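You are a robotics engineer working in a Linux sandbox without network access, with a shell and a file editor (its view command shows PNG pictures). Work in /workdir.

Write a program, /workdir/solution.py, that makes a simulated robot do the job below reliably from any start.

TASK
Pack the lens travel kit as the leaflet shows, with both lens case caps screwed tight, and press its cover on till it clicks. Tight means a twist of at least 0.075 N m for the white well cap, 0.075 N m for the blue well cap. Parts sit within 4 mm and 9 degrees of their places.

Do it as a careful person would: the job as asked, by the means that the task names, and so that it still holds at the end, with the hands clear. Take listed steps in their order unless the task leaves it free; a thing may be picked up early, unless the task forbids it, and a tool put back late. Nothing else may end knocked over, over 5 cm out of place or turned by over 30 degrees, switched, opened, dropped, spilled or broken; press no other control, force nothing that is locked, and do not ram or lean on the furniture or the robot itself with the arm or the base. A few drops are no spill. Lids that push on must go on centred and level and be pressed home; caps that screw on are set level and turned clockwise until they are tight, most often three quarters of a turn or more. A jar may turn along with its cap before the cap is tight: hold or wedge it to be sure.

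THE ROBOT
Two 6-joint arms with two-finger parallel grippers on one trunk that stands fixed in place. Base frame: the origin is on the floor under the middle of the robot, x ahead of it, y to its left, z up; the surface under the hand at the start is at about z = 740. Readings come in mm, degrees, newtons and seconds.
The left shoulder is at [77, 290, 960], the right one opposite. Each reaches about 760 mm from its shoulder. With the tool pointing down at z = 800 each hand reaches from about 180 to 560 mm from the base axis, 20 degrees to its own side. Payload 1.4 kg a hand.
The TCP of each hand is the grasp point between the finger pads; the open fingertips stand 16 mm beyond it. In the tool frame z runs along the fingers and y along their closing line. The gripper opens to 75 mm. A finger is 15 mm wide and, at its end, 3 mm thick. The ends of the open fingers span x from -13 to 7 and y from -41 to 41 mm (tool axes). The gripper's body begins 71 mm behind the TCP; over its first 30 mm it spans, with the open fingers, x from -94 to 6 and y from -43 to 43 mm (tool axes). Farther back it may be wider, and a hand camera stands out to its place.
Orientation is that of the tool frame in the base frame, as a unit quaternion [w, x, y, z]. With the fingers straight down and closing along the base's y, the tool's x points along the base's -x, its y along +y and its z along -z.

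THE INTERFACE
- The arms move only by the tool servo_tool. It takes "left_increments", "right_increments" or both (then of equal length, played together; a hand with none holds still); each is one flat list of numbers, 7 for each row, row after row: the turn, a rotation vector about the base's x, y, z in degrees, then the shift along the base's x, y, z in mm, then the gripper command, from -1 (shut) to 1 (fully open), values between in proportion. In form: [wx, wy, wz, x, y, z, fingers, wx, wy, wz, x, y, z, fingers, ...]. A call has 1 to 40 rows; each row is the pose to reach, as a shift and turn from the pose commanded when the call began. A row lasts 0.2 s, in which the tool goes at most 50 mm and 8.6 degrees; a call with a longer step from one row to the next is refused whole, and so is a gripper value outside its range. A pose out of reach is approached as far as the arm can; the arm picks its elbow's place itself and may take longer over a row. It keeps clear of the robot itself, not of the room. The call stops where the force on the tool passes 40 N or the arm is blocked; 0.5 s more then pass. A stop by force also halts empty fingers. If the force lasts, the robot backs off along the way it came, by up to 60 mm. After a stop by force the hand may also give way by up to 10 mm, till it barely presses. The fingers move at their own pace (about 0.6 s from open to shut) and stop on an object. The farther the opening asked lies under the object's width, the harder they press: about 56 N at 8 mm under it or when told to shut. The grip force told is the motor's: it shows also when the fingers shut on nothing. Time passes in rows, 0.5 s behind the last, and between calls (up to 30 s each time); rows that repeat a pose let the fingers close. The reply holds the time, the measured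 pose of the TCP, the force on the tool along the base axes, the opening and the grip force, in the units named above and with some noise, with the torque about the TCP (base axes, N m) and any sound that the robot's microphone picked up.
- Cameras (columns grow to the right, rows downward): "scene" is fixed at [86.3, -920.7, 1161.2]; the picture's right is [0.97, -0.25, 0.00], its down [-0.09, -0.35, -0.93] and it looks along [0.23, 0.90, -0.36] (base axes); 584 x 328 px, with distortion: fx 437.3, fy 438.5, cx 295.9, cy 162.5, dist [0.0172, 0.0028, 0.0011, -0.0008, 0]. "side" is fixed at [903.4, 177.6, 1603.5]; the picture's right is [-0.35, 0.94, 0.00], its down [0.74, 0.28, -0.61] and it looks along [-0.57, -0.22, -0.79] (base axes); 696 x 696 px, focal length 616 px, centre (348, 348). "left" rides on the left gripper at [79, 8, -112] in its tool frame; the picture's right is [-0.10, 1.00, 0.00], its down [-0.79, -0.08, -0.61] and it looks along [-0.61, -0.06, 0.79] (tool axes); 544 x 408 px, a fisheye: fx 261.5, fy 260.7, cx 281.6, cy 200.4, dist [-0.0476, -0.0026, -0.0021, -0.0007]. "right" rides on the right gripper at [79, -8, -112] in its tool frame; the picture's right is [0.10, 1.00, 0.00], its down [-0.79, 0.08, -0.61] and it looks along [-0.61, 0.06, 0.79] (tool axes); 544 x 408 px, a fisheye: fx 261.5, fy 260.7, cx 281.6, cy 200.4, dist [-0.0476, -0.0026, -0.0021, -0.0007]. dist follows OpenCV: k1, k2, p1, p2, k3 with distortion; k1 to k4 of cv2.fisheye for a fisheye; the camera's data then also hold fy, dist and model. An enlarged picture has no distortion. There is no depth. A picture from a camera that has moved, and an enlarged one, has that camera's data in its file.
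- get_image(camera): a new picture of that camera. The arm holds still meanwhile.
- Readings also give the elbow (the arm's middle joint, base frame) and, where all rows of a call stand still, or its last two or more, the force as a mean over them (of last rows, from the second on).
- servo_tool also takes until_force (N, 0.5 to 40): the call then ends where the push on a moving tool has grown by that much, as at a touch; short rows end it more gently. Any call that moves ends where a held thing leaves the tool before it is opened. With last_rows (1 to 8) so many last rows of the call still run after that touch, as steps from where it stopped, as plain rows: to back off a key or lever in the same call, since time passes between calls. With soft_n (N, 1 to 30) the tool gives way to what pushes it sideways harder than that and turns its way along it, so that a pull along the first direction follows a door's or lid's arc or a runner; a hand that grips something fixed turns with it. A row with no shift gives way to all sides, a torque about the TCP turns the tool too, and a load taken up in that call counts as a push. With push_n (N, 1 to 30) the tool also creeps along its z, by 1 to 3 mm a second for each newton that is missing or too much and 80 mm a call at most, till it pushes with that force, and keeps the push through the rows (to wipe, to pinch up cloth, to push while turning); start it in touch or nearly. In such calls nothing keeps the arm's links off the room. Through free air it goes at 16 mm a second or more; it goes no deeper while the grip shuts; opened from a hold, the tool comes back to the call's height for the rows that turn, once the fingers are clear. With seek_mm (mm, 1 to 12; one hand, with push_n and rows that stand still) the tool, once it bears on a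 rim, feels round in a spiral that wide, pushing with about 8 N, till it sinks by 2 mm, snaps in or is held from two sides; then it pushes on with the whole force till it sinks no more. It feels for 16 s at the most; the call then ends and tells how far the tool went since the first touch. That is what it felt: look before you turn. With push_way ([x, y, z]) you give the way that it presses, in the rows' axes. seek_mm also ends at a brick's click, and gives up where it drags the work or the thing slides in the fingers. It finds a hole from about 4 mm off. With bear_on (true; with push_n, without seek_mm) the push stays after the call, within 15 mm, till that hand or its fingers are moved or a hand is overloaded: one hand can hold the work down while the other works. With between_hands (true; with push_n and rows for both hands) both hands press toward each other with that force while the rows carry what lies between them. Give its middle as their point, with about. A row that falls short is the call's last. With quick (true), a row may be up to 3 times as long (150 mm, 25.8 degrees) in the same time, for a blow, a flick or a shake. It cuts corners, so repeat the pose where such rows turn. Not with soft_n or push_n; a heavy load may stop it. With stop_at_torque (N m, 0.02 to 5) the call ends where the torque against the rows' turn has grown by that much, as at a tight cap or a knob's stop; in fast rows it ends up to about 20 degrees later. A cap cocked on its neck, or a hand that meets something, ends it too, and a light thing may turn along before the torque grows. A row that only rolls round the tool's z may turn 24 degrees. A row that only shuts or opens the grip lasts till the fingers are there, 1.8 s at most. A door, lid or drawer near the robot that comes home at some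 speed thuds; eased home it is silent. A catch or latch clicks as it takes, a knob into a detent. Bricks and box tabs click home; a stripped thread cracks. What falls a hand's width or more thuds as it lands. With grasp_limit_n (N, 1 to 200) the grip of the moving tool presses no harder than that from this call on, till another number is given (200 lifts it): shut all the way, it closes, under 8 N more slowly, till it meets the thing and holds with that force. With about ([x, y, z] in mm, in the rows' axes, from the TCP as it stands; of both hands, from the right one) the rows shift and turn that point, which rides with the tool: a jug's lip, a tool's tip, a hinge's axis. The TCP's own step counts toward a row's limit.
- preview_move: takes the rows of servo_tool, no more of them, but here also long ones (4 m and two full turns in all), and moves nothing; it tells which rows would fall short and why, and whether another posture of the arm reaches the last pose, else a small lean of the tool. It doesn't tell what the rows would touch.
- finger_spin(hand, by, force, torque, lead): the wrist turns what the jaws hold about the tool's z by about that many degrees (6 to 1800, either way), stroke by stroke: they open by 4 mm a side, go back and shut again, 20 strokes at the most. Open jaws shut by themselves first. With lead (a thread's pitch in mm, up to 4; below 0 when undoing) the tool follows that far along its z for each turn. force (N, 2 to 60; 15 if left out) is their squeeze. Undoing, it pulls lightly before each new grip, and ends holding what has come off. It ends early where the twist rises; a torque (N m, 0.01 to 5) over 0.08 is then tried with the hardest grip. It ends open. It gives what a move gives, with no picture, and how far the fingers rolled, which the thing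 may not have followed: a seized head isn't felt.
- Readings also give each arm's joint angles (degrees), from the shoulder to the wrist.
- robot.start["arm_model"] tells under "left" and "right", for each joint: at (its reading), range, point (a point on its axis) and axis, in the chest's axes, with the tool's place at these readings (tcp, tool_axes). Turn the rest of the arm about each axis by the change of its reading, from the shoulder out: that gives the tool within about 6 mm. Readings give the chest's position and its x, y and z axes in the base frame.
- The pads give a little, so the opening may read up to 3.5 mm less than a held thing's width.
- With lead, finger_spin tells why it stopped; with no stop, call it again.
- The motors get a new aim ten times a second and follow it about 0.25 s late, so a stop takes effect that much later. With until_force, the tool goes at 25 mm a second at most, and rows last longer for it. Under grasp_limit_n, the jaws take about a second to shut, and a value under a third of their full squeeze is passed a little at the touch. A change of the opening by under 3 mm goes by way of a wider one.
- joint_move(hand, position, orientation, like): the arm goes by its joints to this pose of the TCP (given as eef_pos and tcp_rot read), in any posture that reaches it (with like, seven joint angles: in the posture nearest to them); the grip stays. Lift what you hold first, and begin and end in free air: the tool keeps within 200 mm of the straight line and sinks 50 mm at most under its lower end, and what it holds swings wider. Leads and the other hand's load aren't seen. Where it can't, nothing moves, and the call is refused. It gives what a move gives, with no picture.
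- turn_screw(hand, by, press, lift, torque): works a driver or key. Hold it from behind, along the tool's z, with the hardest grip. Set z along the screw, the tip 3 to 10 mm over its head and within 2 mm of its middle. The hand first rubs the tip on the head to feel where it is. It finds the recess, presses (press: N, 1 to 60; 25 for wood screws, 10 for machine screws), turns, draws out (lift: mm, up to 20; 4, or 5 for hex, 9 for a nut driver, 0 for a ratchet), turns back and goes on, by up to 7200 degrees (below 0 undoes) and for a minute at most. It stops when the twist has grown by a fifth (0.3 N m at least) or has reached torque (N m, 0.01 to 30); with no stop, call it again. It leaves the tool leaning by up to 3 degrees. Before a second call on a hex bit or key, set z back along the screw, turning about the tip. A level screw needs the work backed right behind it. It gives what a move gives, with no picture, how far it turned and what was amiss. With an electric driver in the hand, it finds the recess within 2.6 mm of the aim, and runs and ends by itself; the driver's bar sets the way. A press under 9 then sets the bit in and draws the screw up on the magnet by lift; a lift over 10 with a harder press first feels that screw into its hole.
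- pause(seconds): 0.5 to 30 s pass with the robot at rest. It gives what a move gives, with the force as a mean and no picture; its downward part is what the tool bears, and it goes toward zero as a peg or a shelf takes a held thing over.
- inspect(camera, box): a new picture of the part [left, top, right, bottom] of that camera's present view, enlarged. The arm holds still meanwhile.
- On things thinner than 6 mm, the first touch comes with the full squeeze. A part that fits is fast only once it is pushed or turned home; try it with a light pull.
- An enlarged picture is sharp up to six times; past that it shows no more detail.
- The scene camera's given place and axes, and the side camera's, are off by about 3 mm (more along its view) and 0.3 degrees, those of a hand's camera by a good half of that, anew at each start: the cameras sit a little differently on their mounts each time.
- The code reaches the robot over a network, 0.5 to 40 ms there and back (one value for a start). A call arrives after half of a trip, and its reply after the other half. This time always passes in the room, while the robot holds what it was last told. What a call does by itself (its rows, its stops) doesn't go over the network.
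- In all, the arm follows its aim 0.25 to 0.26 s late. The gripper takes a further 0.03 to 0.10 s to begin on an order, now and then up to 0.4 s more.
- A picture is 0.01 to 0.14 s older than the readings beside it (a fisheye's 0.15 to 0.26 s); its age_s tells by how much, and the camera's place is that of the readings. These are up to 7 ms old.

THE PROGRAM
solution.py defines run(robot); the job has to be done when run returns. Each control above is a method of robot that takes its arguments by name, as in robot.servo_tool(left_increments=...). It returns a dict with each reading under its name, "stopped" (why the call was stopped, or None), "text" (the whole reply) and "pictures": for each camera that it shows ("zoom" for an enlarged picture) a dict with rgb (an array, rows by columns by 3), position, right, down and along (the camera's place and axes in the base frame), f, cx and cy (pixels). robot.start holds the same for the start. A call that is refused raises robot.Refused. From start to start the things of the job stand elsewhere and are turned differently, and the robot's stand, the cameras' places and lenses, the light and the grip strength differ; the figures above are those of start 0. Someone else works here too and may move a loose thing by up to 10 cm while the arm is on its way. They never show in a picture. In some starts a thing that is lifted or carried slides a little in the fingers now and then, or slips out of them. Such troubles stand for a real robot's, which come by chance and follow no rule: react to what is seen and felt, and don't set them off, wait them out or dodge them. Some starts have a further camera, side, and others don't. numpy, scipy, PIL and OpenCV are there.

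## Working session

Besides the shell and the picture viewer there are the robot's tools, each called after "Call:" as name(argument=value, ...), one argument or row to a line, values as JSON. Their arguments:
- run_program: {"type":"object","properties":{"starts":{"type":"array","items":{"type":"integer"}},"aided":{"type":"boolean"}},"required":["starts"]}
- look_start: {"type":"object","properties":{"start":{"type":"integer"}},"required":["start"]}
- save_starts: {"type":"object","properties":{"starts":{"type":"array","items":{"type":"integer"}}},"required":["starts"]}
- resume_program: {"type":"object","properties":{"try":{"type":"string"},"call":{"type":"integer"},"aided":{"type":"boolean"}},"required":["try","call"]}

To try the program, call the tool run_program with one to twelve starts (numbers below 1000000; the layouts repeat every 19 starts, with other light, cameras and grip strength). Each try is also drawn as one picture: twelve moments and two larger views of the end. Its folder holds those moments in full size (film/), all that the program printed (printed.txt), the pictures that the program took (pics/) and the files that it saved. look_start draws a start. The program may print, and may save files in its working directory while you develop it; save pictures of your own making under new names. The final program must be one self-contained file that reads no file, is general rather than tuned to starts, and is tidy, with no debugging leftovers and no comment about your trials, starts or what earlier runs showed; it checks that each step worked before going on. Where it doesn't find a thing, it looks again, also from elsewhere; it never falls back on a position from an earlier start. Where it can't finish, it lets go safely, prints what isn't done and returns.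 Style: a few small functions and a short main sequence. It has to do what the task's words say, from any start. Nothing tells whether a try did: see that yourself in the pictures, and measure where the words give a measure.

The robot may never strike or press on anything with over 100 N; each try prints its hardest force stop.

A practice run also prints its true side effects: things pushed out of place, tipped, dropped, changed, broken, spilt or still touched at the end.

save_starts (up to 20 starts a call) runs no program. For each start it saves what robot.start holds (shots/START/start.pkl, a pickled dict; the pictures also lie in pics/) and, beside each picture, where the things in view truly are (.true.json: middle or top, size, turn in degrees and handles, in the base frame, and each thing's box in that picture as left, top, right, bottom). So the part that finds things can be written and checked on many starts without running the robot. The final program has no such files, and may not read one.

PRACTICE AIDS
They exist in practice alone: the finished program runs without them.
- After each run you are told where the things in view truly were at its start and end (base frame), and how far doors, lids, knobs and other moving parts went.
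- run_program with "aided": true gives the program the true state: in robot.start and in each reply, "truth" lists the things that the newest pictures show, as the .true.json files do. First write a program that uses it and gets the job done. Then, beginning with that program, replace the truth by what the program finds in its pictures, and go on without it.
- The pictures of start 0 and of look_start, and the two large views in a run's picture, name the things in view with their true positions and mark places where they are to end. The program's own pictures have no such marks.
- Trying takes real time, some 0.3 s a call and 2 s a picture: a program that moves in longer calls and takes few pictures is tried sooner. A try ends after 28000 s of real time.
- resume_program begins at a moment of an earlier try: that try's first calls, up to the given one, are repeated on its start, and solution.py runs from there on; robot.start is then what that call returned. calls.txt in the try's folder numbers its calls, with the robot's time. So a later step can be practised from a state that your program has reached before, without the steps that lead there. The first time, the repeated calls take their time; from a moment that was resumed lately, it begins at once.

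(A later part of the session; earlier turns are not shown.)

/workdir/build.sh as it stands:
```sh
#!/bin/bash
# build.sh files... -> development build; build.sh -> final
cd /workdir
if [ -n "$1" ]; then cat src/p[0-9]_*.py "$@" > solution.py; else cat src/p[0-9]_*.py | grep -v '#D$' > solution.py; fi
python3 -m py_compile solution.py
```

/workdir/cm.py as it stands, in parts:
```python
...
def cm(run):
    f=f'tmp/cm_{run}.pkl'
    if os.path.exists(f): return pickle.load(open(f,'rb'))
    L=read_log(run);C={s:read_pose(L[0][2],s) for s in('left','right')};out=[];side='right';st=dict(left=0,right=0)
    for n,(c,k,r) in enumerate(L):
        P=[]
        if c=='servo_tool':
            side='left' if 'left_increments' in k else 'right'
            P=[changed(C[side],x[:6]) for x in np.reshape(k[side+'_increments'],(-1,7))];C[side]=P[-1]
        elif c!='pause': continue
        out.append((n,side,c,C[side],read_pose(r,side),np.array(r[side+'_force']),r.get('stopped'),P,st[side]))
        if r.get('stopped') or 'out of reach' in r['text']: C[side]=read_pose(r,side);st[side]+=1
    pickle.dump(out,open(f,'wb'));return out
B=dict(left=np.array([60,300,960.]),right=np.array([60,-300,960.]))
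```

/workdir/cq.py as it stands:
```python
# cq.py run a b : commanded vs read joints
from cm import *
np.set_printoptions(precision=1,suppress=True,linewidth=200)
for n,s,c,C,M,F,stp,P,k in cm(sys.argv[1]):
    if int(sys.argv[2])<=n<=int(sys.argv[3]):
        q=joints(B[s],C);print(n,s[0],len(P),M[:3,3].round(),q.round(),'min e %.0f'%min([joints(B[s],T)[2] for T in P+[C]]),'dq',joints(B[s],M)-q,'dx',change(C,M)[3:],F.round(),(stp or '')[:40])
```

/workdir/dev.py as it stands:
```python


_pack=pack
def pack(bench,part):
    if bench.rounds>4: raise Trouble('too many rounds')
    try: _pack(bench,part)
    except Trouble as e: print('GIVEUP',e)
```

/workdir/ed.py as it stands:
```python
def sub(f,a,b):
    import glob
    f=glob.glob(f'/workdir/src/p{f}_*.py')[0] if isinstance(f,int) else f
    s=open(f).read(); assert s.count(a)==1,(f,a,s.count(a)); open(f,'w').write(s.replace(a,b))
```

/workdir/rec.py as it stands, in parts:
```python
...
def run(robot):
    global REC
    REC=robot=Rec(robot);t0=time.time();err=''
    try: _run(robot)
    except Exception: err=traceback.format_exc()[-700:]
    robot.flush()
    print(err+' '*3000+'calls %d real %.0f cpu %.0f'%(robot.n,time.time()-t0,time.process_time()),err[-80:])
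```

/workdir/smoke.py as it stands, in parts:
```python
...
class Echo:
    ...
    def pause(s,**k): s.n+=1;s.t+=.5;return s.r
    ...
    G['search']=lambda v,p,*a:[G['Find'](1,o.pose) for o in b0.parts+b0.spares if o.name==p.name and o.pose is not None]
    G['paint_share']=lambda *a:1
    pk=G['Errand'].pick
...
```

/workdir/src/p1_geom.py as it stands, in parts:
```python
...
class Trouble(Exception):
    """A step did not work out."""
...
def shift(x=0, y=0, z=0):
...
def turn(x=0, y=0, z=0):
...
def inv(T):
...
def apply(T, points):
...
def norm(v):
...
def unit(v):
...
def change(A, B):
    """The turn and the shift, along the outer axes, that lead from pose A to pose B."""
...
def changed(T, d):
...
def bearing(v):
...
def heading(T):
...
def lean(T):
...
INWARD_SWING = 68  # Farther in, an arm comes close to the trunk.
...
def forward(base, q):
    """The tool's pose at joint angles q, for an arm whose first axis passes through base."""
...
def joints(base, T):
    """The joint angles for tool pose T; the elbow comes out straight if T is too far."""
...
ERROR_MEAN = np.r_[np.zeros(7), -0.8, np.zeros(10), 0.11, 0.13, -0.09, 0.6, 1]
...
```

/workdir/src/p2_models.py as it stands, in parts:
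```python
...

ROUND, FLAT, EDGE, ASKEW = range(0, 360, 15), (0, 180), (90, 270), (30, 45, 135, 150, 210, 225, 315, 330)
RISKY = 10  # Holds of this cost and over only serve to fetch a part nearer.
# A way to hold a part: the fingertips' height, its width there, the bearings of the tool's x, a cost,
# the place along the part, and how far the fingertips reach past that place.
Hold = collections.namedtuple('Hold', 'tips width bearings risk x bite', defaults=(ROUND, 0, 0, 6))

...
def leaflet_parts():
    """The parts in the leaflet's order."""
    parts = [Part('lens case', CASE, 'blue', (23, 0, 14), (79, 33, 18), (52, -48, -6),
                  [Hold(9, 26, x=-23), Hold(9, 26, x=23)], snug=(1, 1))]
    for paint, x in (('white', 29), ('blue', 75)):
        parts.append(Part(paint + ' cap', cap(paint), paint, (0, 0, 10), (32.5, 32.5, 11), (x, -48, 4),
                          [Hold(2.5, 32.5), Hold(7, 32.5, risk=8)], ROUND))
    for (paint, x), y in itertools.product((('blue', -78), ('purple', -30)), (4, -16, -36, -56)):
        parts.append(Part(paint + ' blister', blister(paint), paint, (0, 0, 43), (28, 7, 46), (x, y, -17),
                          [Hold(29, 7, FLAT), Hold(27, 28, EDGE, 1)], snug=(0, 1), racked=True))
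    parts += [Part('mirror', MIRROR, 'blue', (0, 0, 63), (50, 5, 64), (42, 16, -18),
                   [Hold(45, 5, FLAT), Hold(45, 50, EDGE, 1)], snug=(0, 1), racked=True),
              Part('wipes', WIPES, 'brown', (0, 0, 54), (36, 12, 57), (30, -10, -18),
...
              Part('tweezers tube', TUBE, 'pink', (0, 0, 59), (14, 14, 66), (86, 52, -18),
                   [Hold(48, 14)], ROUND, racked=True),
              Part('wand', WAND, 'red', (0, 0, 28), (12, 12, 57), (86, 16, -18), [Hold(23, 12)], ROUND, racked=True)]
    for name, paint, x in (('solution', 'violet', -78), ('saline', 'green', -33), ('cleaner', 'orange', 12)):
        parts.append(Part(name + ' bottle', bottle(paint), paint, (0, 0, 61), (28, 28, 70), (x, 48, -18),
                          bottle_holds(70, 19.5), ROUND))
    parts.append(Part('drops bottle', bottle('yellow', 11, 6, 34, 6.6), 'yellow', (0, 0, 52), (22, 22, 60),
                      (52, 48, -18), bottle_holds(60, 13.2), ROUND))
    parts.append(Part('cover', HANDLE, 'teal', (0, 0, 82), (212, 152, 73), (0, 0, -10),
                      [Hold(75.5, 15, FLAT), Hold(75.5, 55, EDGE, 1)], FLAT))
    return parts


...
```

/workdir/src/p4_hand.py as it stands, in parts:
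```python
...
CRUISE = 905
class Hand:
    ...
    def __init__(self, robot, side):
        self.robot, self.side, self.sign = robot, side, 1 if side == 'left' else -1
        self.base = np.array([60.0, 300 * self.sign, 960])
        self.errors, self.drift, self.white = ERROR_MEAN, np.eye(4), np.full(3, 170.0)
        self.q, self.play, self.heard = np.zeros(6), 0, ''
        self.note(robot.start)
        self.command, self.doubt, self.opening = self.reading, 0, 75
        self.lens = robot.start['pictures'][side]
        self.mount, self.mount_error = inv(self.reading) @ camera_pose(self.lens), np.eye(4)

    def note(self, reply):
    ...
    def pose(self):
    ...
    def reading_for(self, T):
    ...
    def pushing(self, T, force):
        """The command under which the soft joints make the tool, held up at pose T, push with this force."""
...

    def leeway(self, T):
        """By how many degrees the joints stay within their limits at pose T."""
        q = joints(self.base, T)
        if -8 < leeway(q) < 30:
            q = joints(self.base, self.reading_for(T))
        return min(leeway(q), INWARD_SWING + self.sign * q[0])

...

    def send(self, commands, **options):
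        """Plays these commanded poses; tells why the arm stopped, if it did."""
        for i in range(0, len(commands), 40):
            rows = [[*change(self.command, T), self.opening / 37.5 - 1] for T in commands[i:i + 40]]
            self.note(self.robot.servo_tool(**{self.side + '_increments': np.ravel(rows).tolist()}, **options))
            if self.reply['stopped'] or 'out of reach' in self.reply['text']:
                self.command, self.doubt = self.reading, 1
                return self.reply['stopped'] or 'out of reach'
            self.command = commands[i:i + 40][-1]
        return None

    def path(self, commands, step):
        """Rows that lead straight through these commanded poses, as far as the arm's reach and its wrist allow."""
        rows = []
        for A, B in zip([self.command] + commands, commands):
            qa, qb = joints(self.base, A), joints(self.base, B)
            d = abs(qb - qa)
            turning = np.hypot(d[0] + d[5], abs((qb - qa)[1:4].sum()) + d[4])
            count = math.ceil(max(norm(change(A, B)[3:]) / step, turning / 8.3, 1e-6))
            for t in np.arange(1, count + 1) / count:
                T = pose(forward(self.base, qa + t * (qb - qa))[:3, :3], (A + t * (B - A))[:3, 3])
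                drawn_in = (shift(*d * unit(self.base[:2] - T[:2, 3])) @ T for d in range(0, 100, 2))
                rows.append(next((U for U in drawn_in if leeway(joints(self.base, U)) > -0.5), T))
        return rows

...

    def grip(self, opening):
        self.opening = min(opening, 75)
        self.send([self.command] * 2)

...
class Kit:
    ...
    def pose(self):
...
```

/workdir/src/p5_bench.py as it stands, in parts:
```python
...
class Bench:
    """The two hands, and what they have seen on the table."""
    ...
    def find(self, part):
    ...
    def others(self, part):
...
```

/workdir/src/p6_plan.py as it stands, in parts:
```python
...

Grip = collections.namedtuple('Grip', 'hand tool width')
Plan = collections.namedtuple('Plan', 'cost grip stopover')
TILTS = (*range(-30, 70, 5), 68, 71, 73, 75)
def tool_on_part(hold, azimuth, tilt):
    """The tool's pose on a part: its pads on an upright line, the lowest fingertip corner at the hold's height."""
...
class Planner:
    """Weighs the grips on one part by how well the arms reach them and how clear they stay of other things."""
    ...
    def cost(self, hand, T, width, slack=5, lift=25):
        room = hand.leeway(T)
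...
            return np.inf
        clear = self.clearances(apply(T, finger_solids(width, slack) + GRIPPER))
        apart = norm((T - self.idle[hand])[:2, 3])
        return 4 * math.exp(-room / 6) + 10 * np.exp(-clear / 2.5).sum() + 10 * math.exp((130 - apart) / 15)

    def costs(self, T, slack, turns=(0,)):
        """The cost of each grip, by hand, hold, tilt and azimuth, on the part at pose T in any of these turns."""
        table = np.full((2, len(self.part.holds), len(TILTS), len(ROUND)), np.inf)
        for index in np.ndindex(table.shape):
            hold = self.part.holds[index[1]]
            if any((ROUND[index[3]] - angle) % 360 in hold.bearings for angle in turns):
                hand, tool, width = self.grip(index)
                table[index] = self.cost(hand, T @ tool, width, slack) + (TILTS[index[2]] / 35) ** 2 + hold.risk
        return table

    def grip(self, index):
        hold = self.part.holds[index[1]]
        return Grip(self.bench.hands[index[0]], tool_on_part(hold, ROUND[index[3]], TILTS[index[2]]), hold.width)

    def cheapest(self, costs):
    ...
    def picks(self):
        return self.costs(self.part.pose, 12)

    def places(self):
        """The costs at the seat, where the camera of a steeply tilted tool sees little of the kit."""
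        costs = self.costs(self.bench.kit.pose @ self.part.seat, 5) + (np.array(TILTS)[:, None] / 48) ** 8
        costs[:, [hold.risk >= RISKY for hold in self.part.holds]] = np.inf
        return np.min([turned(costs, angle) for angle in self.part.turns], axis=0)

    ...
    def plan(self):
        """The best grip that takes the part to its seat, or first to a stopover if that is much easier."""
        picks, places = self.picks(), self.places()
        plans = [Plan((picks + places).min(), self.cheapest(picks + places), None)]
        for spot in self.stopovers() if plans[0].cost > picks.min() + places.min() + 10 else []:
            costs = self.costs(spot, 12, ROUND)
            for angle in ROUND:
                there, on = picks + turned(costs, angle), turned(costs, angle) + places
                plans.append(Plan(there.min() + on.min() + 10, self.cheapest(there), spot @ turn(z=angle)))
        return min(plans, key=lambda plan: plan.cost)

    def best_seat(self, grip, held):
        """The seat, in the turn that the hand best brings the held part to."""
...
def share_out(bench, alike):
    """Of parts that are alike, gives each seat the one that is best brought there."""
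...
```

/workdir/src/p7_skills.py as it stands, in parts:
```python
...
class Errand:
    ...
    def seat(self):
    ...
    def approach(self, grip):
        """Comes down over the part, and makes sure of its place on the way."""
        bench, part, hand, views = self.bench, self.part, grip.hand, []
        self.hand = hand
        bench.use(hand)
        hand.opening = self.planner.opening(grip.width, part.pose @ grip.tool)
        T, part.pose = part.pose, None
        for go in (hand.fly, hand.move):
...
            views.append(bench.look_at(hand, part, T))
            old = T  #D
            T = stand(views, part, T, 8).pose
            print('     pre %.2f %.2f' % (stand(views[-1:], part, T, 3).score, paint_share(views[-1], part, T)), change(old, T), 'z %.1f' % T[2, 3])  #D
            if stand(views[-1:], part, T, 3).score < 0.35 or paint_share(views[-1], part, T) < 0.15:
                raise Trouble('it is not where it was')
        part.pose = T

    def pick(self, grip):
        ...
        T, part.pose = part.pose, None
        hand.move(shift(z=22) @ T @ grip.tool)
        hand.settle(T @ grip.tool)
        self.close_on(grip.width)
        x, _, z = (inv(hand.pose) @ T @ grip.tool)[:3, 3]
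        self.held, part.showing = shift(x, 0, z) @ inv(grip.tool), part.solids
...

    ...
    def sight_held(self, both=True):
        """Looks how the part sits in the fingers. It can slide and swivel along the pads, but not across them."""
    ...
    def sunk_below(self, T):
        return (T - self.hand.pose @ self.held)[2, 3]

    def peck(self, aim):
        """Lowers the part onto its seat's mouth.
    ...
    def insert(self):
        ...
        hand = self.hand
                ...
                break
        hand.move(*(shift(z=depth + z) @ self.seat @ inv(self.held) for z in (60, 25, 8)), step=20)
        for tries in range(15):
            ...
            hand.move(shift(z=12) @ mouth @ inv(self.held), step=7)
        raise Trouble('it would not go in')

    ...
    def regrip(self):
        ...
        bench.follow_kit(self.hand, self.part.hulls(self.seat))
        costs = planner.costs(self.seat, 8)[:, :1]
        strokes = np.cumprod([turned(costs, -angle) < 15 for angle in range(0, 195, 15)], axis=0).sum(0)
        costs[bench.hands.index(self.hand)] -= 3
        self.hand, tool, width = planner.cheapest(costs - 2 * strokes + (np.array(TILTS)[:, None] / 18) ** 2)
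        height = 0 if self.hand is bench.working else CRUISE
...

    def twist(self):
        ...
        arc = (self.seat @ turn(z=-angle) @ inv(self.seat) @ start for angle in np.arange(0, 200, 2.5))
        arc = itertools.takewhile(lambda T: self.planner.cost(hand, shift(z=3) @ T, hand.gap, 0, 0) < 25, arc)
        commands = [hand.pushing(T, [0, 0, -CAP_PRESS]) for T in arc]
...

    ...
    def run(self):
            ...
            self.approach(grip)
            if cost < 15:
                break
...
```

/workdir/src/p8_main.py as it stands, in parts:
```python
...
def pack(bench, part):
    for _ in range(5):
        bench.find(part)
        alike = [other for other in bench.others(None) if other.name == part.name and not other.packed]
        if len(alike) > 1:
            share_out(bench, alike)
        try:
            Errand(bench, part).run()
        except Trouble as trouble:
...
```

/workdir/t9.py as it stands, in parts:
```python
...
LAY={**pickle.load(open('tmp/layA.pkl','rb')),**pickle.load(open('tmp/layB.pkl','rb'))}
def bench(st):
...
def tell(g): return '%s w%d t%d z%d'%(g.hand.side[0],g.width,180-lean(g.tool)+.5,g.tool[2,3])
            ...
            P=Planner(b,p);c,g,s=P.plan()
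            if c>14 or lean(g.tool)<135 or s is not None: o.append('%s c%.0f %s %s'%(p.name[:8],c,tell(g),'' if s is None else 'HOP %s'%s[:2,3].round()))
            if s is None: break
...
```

```bash
cd /workdir && sed -i "s/' '\*3000/'\\\\n'*3000/" rec.py; cat > q.py <<'E'
from cm import *
import glob
np.set_printoptions(precision=2,suppress=True,linewidth=200)
R=[];J=[]
for d in sorted(glob.glob('runs/02[34]*')):
    D=[x for x in cm(d[5:])]
    S=[i for i,x in enumerate(D) if x[2]=='servo_tool']
    def E(i):
        n,s,c,C,M=D[i][:5];return apply(turn(z=-bearing(C[:3,3]-B[s])),change(C,M)[3:])
    def Q(i):
        n,s,c,C,M=D[i][:5];return joints(B[s],C),joints(B[s],M)-joints(B[s],C)
    for z,a,b,c in zip(S,S[1:],S[2:],S[3:]):
        dz=[D[j][3][2,3]-D[i][3][2,3] for i,j in((a,b),(b,c))]
        if abs(dz[0]+20)<1 and abs(dz[1]+24.5)<1 and D[a][1]==D[c][1]:
            R.append(np.r_[E(a-1),E(b-1),E(b),E(c),Q(c)[0][2],D[c][8]>0,D[c][1]=='left']);J.append((Q(c)[0]-Q(b)[0],Q(b)[1],Q(c)[1],D[c][8]))
R=np.array(R);print(len(R))
for name,m in(('all',R[:,12]>35),('nostop',(R[:,13]==0)&(R[:,12]>35)),('stop',(R[:,13]==1)&(R[:,12]>35))):
  X=R[m];print(name,len(X))
  for k,ax in enumerate('rtz'):
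    y=X[:,9+k];o=[]
    for cols in([0],[3],[6],[3,6]):
        A=np.c_[X[:,[c+k for c in cols]],np.ones(len(X))];w=np.linalg.lstsq(A,y,rcond=None)[0];o.append('%s %s sd %.2f'%(cols,w,(y-A@w).std()))
    print('  ',ax,'mean %.2f sd %.2f'%(y.mean(),y.std()),*o,sep=' | ')
for j in range(6):
    v=np.array([[x[0][j],x[1][j],x[2][j]] for x in J if x[3]==0]);s=np.clip(v[:,0]/.5,-1,1)
    A=np.c_[s,np.ones(len(s))];w=np.linalg.lstsq(A,v[:,2],rcond=None)[0];print('j',j+1,'move',v[:,0].mean().round(2),v[:,0].std().round(2),'err',v[:,2].mean().round(2),v[:,2].std().round(2),'diff sd',(v[:,2]-v[:,1]).std().round(2))
E
python3 q.py
```

```text
62
all 61
   | r | mean 0.28 sd 1.21 | [0] [0.32 0.47] sd 1.07 | [3] [0.57 0.34] sd 0.83 | [6] [0.57 0.42] sd 0.80 | [3, 6] [0.27 0.36 0.39] sd 0.77
   | t | mean 0.71 sd 1.20 | [0] [0.56 0.27] sd 0.85 | [3] [0.71 0.24] sd 0.67 | [6] [0.78 0.17] sd 0.65 | [3, 6] [0.34 0.45 0.18] sd 0.62
   | z | mean 0.76 sd 1.93 | [0] [0.58 1.82] sd 1.10 | [3] [0.57 0.64] sd 1.42 | [6] [0.62 0.85] sd 1.11 | [3, 6] [0.04 0.59 0.84] sd 1.11
nostop 31
   | r | mean 0.71 sd 1.01 | [0] [0.19 0.73] sd 0.94 | [3] [0.48 0.45] sd 0.81 | [6] [0.55 0.5 ] sd 0.73 | [3, 6] [0.15 0.43 0.46] sd 0.72
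   | t | mean 0.64 sd 1.21 | [0] [0.76 0.19] sd 0.73 | [3] [0.85 0.23] sd 0.47 | [6] [0.8  0.15] sd 0.59 | [3, 6] [0.79 0.06 0.22] sd 0.47
   | z | mean 1.91 sd 1.04 | [0] [0.33 1.99] sd 0.92 | [3] [0.34 1.34] sd 0.94 | [6] [0.61 1.06] sd 0.78 | [3, 6] [0.06 0.57 1.01] sd 0.78
stop 30
   | r | mean -0.16 sd 1.24 | [0] [0.4  0.27] sd 1.09 | [3] [0.61 0.31] sd 0.84 | [6] [0.56 0.33] sd 0.86 | [3, 6] [0.36 0.29 0.37] sd 0.80
   | t | mean 0.78 sd 1.18 | [0] [0.45 0.34] sd 0.91 | [3] [0.61 0.28] sd 0.79 | [6] [0.76 0.2 ] sd 0.71 | [3, 6] [0.16 0.59 0.19] sd 0.71
   | z | mean -0.44 sd 1.91 | [0] [0.55 1.49] sd 1.16 | [3] [0.44 0.15] sd 1.68 | [6] [0.53 0.49] sd 1.31 | [3, 6] [-0.08  0.58  0.46] sd 1.31
j 1 move -0.01 0.07 err 0.14 0.34 diff sd 0.12
j 2 move 3.53 0.89 err -0.2 0.27 diff sd 0.22
j 3 move 1.75 0.55 err -0.2 0.36 diff sd 0.27
j 4 move -5.29 0.88 err 0.31 0.27 diff sd 0.26
j 5 move -0.0 0.0 err -0.0 0.31 diff sd 0.08
j 6 move -0.0 0.02 err 0.07 0.41 diff sd 0.17
```

```bash
cd /workdir && cat > q.py <<'E'
from ed import sub
import re
s=open('src/p4_hand.py').read()
a=s.index("    def leeway(self, T):");b=s.index("    def send(self")
s=s[:a]+'''    def posture(self, T):
        """By how many degrees the joints stay within their limits at pose T, and the elbow's angle there."""
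        q = joints(self.base, T)
        if -8 < leeway(q) < 40:
            q = joints(self.base, self.reading_for(T))
        return min(leeway(q), INWARD_SWING + self.sign * q[0]), q[2]

    def eased(self, T, elbow=0):
        """T, with the tool leaning outwards as far as the arm needs to reach it with its elbow so bent."""
        swing = math.radians(joints(self.base, T)[0])
        leaning = (changed(T, [a * math.sin(swing), -a * math.cos(swing), 0, 0, 0, 0]) for a in range(60))
        return next((U for U in leaning if np.greater(self.posture(U), (0, elbow)).all()), T)

'''+s[b:]
a=s.index("    def path(self");b=s.index("    def grip(self")
s=s[:a]+'''    def between(self, A, B, t):
        """A pose on the straight way from A to B, as far as the arm's reach and its wrist allow."""
        qa, qb = joints(self.base, A), joints(self.base, B)
        T = pose(forward(self.base, qa + t * (qb - qa))[:3, :3], (A + t * (B - A))[:3, 3])
        drawn_in = (shift(*d * unit(self.base[:2] - T[:2, 3])) @ T for d in range(100))
        return next((U for U in drawn_in if joints(self.base, U)[2] > min(qa[2], qb[2], 40) - 2), T)

    def path(self, commands, step):
        """Rows through these commanded poses. The shoulder and elbow slow down early, or they overshoot and stick."""
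        rows, ts = [], np.linspace(0, 1, 25)
        for A, B in zip([self.command] + commands, commands):
            line = [self.between(A, B, t) for t in ts]
            moves = np.array([change(*pair) for pair in zip(line, line[1:])])
            swings = abs(np.diff([joints(self.base, T)[1:3] / [1, 2] for T in line], axis=0)).max(1)
            ahead = np.cumsum(swings[::-1])[::-1] - swings / 2
            paces = [norm(moves[:, :3]) / 7.8, norm(moves[:, 3:]) / step, swings / np.minimum(0.4 + 0.45 * ahead, 5)]
            run = np.r_[0, np.cumsum(np.max(paces, axis=0) + 1e-6)]
            rows += [self.between(A, B, t) for t in np.interp(np.linspace(0, run[-1], int(run[-1]) + 2), run, ts)[1:]]
        return rows

    def play_out(self, *commands, step):
        why = self.send(self.path(list(commands), step))
        if why:
            raise Trouble(f'the {self.side} arm was stopped: {why}')

    def move(self, *poses, step=35, elbow=0):
        self.play_out(*(self.reading_for(self.eased(self.eased(T, elbow))) for T in poses), step=step)

    def rest(self):
        """Waits in free air till the arm is still. Where it rests tells the robot's own command, which stops shift."""
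        for _ in range(0 if self.still else 5):
            before = self.reading
            self.note(self.robot.pause(seconds=0.5))
            if norm((self.reading - before)[:3, 3]) < 1.2:
                print('     rest', self.side, change(self.command, self.reading), 'e %.0f' % self.q[2])  #D
                self.command = changed(self.command, self.doubt * change(self.command, self.reading))
                self.still, self.doubt = True, 0.5
                return

    def fly(self, T, height=CRUISE):
        """Goes up and across, to above T."""
        self.drift = np.eye(4)
        for _ in range(2):
            self.move(*(shift(z=max(0, height - end[2, 3])) @ end for end in (self.pose, T)), step=40, elbow=38)
            self.rest()
            if norm((self.pose - T)[:2, 3]) < 9:
                return

    def settle(self, T):
        """Comes down to T, again and again till the joints' friction is made up for."""
        aim = shift(z=-1.5) @ T
        for tries in range(5):
            self.move(shift(z=18) @ aim, aim, aim, step=10)
            miss = (T - self.pose)[:3, 3]
            print('     settle', miss, 'e %.0f' % self.q[2])  #D
            if norm(miss) < 1.9 + 0.3 * tries:
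                return
            aim = shift(*np.clip(0.8 * miss, -5, 5)) @ aim
        if norm(miss) > 5:
            raise Trouble(f'something is in the way of the {self.side} hand')

'''+s[b:]
s=s.replace("self.reading, 0, 75","self.reading, 1, 75")
open('src/p4_hand.py','w').write(s)
sub(6,"""        room = hand.leeway(T)
        if room < 0 or hand.leeway(shift(z=lift) @ T) < 0:
            return np.inf
""","""        \"\"\"Grows near the joints' limits, other things and the idle hand; a stretched arm is hard to steer.\"\"\"
        room, _ = hand.posture(T)
        above, elbow = hand.posture(shift(z=lift) @ T) if room > 0 else (0, 0)
        if above <= 0:
            return np.inf
""")
sub(6,"""        return 4 * math.exp(-room / 6) + 10 * np.exp(-clear / 2.5).sum() + 10 * math.exp((130 - apart) / 15)
""","""        return 10 * np.exp(np.r_[-1 - room / 6, (28 - elbow) / 6, -clear / 2.5, (130 - apart) / 15]).sum()
""")
sub(7,"        hand.move(shift(z=22) @ T @ grip.tool)\n","")
sub(7,"hand.gap, 0, 0) < 25","hand.gap, 0, 0) < 20")
s=open('src/p7_skills.py').read()
a=s.index("        hand.move(*(shift(z=depth + z)");b=s.index("        raise Trouble('it would not go in')")
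s=s[:a]+'''        hand.move(shift(z=depth + 60) @ self.seat @ inv(self.held), elbow=32)
        for tries in range(14):
            hand.move(*(shift(z=depth + z) @ self.seat @ inv(self.held) for z in (25, 8)), step=12)
            hand.rest()
            if tries % 2 == 0:
                self.sight_held()
            mouth = shift(z=depth) @ self.seat
            self.peck(shift(*apply(turn(z=137 * tries), [0.7 * math.sqrt(max(tries - 1, 0)), 0, 0])) @ mouth)
            if self.sunk_below(mouth) > np.clip(depth / 2, 4, 7):
                hand.play_out(hand.pushing(shift(z=-1) @ self.seat @ inv(self.held), [0, 0, -3]), step=4)
                print('     home', change(np.eye(4), inv(self.seat) @ hand.pose @ self.held))  #D
                if self.sunk_below(self.seat) > -4.5:
                    return
            hand.move(shift(z=depth - (hand.pose @ self.held - self.seat)[2, 3] + 5) @ hand.pose, step=6)
'''+s[b:]
s=s.replace("""        return (T - self.hand.pose @ self.held)[2, 3]
""","""        \"\"\"How far the part is below this pose, if it is not beside it.\"\"\"
        off = (T - self.hand.pose @ self.held)[:3, 3]
        return off[2] if norm(off[:2]) < 9 else -np.inf
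""")
open('src/p7_skills.py','w').write(s)
sub('t9.py',"if c>14 or lean(g.tool)<135 or s is not None: o.append('%s c%.0f %s %s'%(p.name[:8],c,tell(g),","e=(g.hand.posture(p.pose@g.tool)[1],g.hand.posture(b.kit.pose@P.best_seat(g,inv(g.tool))@g.tool)[1])\n            if c>14 or lean(g.tool)<130 or s is not None or min(e)<38: o.append('%s c%.0f %s e%.0f/%.0f %s'%(p.name[:8],c,tell(g),*e,")
E
python3 q.py && ./build.sh dev.py rec.py && (OMP_NUM_THREADS=1 python3 t9.py 0 2 3 4 5 6 7 8 9 > tmp/a.txt & OMP_NUM_THREADS=1 python3 t9.py 10 11 13 14 15 16 17 18 > tmp/b.txt; wait); cat tmp/a.txt tmp/b.txt
```

```text
0; t41
2; t35
3; t40
4; wipes c10 r w12 t55 z53 e46/99 ; t40
5; t41
6; wand c1149403362964981 l w12 t65 z35 e36/142 ; t43
7; t42
8; t40
9; wipes c53 r w33 t60 z52 e32/131 HOP [ 451. -303.]; cleaner  c12 r w19 t60 z64 e48/117 ; t55
10; cleaner  c105 r w19 t75 z72 e27/88 HOP [ 645. -330.]; t57
11; t42
13; lens cas c14 r w26 t25 z26 e66/14 HOP [ 397. -406.]; cover c14 l w15 t30 z92 e36/53 ; t42
14; t41
15; t41
16; t42
17; saline b c58 r w19 t71 z71 e29/74 HOP [ 638. -321.]; t51
18; t40
```

```bash
cd /workdir && sed -i 's/print(st,.calls.,E.n,.pics.,E.pics,.t %.0f.%E.t,/print(st,"calls %d pics %d t %.0f cpu %.0f"%(E.n,E.pics,E.t,time.process_time()),/' smoke.py && (OMP_NUM_THREADS=1 python3 smoke.py 17 5 & OMP_NUM_THREADS=1 python3 smoke.py 18 8; wait) 2>&1 | sed 's/| twist[^|]*//g' | cut -c1-250; cat > q.py <<'E'
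from t9 import *
b=bench(6);print([(p.name,p.pose[:3,3].round()) for p in b.parts[11:15]])
E
python3 q.py
```

```text
18 | calls 864 pics 237 t 1093 cpu 21 | The lens case: it would not go in. | The lens case: it would not go in. | The lens case: it would not go in. | The lens case: it would not go in. | The lens case: it would not go in. | GIVEUP the lens case coul
8 | calls 1341 pics 381 t 1964 cpu 52 | The blue blister: it would not go in. | The blue blister: it would not go in. | The blue blister: it would not go in. | The blue blister: it would not go in. | The blue blister: it would not go in. | The blue b
17 | calls 910 pics 253 t 1012 cpu 23 | The white cap: it would not go in. | The white cap: it would not go in. | The white cap: it would not go in. | The white cap: it would not go in. | The white cap: it would not go in. | GIVEUP the white cap coul
5 | calls 1330 pics 401 t 1668 cpu 56 | The wipes: it would not go in. | The wipes: it would not go in. | The wipes: it would not go in. | The wipes: it would not go in. | The wipes: it would not go in. | GIVEUP the wipes could not be packed | Stoppe
[('mirror', array([ 455., -158.,  745.])), ('wipes', array([ 291., -296.,  744.])), ('tweezers tube', array([ 454., -238.,  746.])), ('wand', array([781., 174., 744.]))]
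```

```bash
cd /workdir && python3 - <<'E'
from ed import sub
sub(7,"norm(off[:2]) < 9 else","norm(off[:2]) < 13 else")
sub('smoke.py',"    G['paint_share']","    ps=G['Hand'].pushing;G['Hand'].pushing=lambda h,T,f:ps(h,T,np.array(f)*(1 if f[2]<-9 else .3))\n    G['paint_share']")
E
./build.sh dev.py rec.py; (OMP_NUM_THREADS=1 python3 smoke.py 17 5 & OMP_NUM_THREADS=1 python3 smoke.py 18 8; wait) 2>&1 | sed 's/| twist[^|]*//g' | cut -c1-250
```

```text
18 | calls 819 pics 297 t 937 cpu 45 | The blue blister: no hand gets at it. | The kit is packed and its cover has clicked on.
8 | calls 760 pics 281 t 854 cpu 89 | The kit is packed and its cover has clicked on.
17 | calls 903 pics 301 t 1009 cpu 161 | == saline bottle 636 right cost 94.7 width 19 tilt 73 z 73 [ | == saline bottle 642 right cost 94.7 width 19 tilt 73 z 73 [ | == saline bottle 695 right cost 94.7 width 19 tilt 73 z 73 [ | == saline bottle 703
5 | calls 760 pics 281 t 813 cpu 214 | The kit is packed and its cover has clicked on.
```

```bash
cd /workdir && cat > q.py <<'E'
from t9 import *
for st in sorted(LAY):
  b=bench(st);o=[]
  for err in (None,ERROR_MEAN):
    if err is not None:
        for h in b.hands: h.errors=err
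    for name in('blue blister','purple blister'):
        al=[p for p in b.parts if p.name==name and p.pose is not None];P=[Planner(b,p) for p in al]
        pk=[p.picks() for p in P];pl=[p.places() for p in P]
        M=np.array([[min((a+c).min(),99) for c in pl] for a in pk])
        if M.max()>15: print(st,name,'yaw %.0f'%heading(b.kit.pose),err is None,[p.pose[:2,3].round().tolist() for p in al],M.round().astype(int).tolist())
E
python3 q.py
```

```text
9 blue blister yaw -168 True [[359.0, 264.0], [406.0, 130.0], [355.0, 175.0], [412.0, 306.0]] [[99, 9, 4, 3], [2, 2, 2, 2], [22, 22, 17, 9], [6, 4, 3, 2]]
9 blue blister yaw -168 False [[359.0, 264.0], [406.0, 130.0], [355.0, 175.0], [412.0, 306.0]] [[9, 6, 4, 3], [2, 2, 2, 2], [22, 18, 12, 8], [6, 4, 3, 2]]
18 blue blister yaw 82 True [[340.0, 177.0], [339.0, 353.0], [288.0, 308.0], [289.0, 221.0]] [[6, 16, 18, 5], [2, 2, 3, 5], [2, 3, 3, 6], [5, 99, 99, 32]]
18 blue blister yaw 82 False [[340.0, 177.0], [339.0, 353.0], [288.0, 308.0], [289.0, 221.0]] [[16, 16, 20, 27], [2, 2, 3, 5], [2, 3, 4, 7], [99, 99, 99, 99]]
```

```bash
cd /workdir && cat > q.py <<'E'
from t9 import *
np.set_printoptions(precision=0,suppress=True,linewidth=200)
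b=bench(18)
al=[p for p in b.parts if p.name=='blue blister'];p=al[3]
for err in (None,ERROR_MEAN):
  for h in b.hands:
    if err is not None: h.errors=err
    for hold in p.holds:
      for az in hold.bearings:
        R=[]
        for t in TILTS:
          for i,s in enumerate(al):
            g=tool_on_part(hold,az,t);A=p.pose@g;Bb=b.kit.pose@s.seat@g
            R.append((min(h.posture(A)[0],h.posture(Bb)[0],h.posture(shift(z=25)@Bb)[0]),t,i,joints(h.base,A),joints(h.base,Bb)))
        r=max(R,key=lambda r:r[0])
        if r[0]>-12: print(h.side,hold.width,az,'%.1f'%r[0],*r[1:])
E
python3 q.py
```

```text
right 7 180 -5.2 -10 0 [ 69.  84.  14.  91.   4. -23.] [ 20.  35. 106.  34.  -9. 118.]
right 28 270 -5.2 -10 0 [  73.   83.   14.   79.   10. -110.] [23. 60. 61. 68. -5. 31.]
left 7 0 0.8 -30 3 [-41.  36. 117.  48. -21.  42.] [ -33.   69.   51.   47.   27. -118.]
left 7 180 1.9 20 0 [ -23.   14.  135.   39.  -18. -118.] [-46.  67.  43.  58.  16.  50.]
right 7 180 -5.2 -10 0 [ 69.  84.  14.  91.   4. -23.] [ 20.  35. 106.  34.  -9. 118.]
right 28 270 -5.2 -5 0 [  72.   83.   14.   81.    5. -111.] [24. 54. 70. 60. -3. 32.]
left 7 0 -1.2 -30 3 [-41.  36. 117.  48. -21.  42.] [ -33.   69.   51.   47.   27. -118.]
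left 7 180 -0.6 20 0 [ -23.   14.  135.   39.  -18. -118.] [-46.  67.  43.  58.  16.  50.]
```

```bash
cd /workdir && cat > q.py <<'E'
from ed import sub
sub(2,"ROUND, FLAT, EDGE, ASKEW = range(0, 360, 15), (0, 180), (90, 270), (30, 45, 135, 150, 210, 225, 315, 330)","ROUND, FLAT, EDGE = range(0, 360, 15), (0, 180), (90, 270)")
sub(2,"""# the place along the part, and how far the fingertips reach past that place.
Hold = collections.namedtuple('Hold', 'tips width bearings risk x bite', defaults=(ROUND, 0, 0, 6))""",
"""# the place along the part, how far the fingertips reach past that place, and how far the closing jaws turn the part.
Hold = collections.namedtuple('Hold', 'tips width bearings risk x bite skew', defaults=(ROUND, 0, 0, 6, 0))""")
sub(2,"""[Hold(29, 7, FLAT), Hold(27, 28, EDGE, 1)], snug=(0, 1), racked=True))""",
"""[Hold(29, 7, FLAT, abs(a), skew=a) for a in (0, -6, 6)] + [Hold(27, 28, EDGE, 1)],
                          snug=(0, 1), racked=True))""")
sub(2,"""[Hold(39, 12, FLAT), Hold(39, 36, EDGE, 1), Hold(39, 33, ASKEW, 15)], FLAT, snug=(1, 1)),""",
"""[Hold(39, 12, FLAT), Hold(39, 36, EDGE, 1)]
                   + [Hold(39, 33, FLAT, 15, skew=a) for a in (-45, -25, 25, 45)], FLAT, snug=(1, 1)),""")
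sub(6,"Grip = collections.namedtuple('Grip', 'hand tool width')","# tool is the tool's pose on the part once the jaws have closed, reach that before.\nGrip = collections.namedtuple('Grip', 'hand tool reach width')")
sub(6,"def costs(self, T, slack, turns=(0,)):","def costs(self, T, taking, turns=(0,)):")
sub(6,"on the part at pose T in any of these turns.","to take or leave the part at pose T in any of these turns.")
sub(6,"""                hand, tool, width = self.grip(index)
                table[index] = self.cost(hand, T @ tool, width, slack) + (TILTS[index[2]] / 35) ** 2 + hold.risk
""","""                hand, tool, reach, width = self.grip(index)
                cost = self.cost(hand, T @ reach, width, 11) if taking else self.cost(hand, T @ tool, width)
                table[index] = cost + (TILTS[index[2]] / 35) ** 2 + hold.risk
""")
sub(6,"""        return Grip(self.bench.hands[index[0]], tool_on_part(hold, ROUND[index[3]], TILTS[index[2]]), hold.width)
""","""        tool = tool_on_part(hold, ROUND[index[3]], TILTS[index[2]])
        return Grip(self.bench.hands[index[0]], tool, turn(z=hold.skew) @ tool, hold.width)
""")
sub(6,"self.costs(self.part.pose, 12)","self.costs(self.part.pose, True)")
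sub(6,"self.part.seat, 5) + (np","self.part.seat, False) + (np")
sub(6,"self.costs(spot, 12, ROUND)","self.costs(spot, False, ROUND)")
sub(6,"np.r_[-1 - room / 6, (28","np.r_[-room / 1.5, -1 - room / 6, (28")
sub(7,"planner.costs(self.seat, 8)[:, :1]","planner.costs(self.seat, False)[:, :1]")
sub(7,"self.hand, tool, width = planner","self.hand, tool, _, width = planner")
sub(7,"part.pose @ grip.tool)","part.pose @ grip.reach)")
sub(7,"go(shift(z=42) @ T @ grip.tool)","go(shift(z=42) @ T @ grip.reach)")
sub(7,"hand.settle(T @ grip.tool)","hand.settle(T @ grip.reach)")
sub(7,"(inv(hand.pose) @ T @ grip.tool)","(inv(hand.pose) @ T @ grip.reach)")
sub(7,"            if cost < 15:","            if cost < 8:")
sub(8,"""        bench.find(part)
        alike = [other for other in bench.others(None) if other.name == part.name and not other.packed]
        if len(alike) > 1:
            share_out(bench, alike)
        try:
""","""        try:
            bench.find(part)
            alike = [other for other in bench.others(None) if other.name == part.name and not other.packed]
            if len(alike) > 1:
                share_out(bench, alike)
""")
open('dev.py','w').write('''

class Enough(Exception): pass
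_pack=pack;_round=Bench.look_round
def look_round(b):
    if b.rounds>3: raise Enough('too many rounds')
    if b.rounds>b.__dict__.get('before',9): raise Enough('skip')
    _round(b)
Bench.look_round=look_round
def pack(bench,part):
    bench.before=bench.rounds
    try: _pack(bench,part)
    except (Trouble,Enough) as e:
        print('GIVEUP',e)
        if 'many' in str(e): raise Trouble('too many rounds')
''')
E
python3 q.py && ./build.sh dev.py rec.py; (OMP_NUM_THREADS=1 python3 t9.py 9 13 & OMP_NUM_THREADS=1 python3 smoke.py 18 13; wait) 2>&1 | sed 's/| twist[^|]*//g' | cut -c1-250
```

```text
18 | calls 777 pics 285 t 888 cpu 55 | The kit is packed and its cover has clicked on.
13 | calls 781 pics 285 t 858 cpu 99 | The kit is packed and its cover has clicked on.
9; wipes c53 r w33 t60 z52 e14/131 HOP [ 451. -303.]; cleaner  c12 r w19 t60 z64 e48/117 ; t66
13; lens cas c14 r w26 t25 z26 e66/14 HOP [ 467. -403.]; cover c14 l w15 t30 z92 e36/53 ; t37
```

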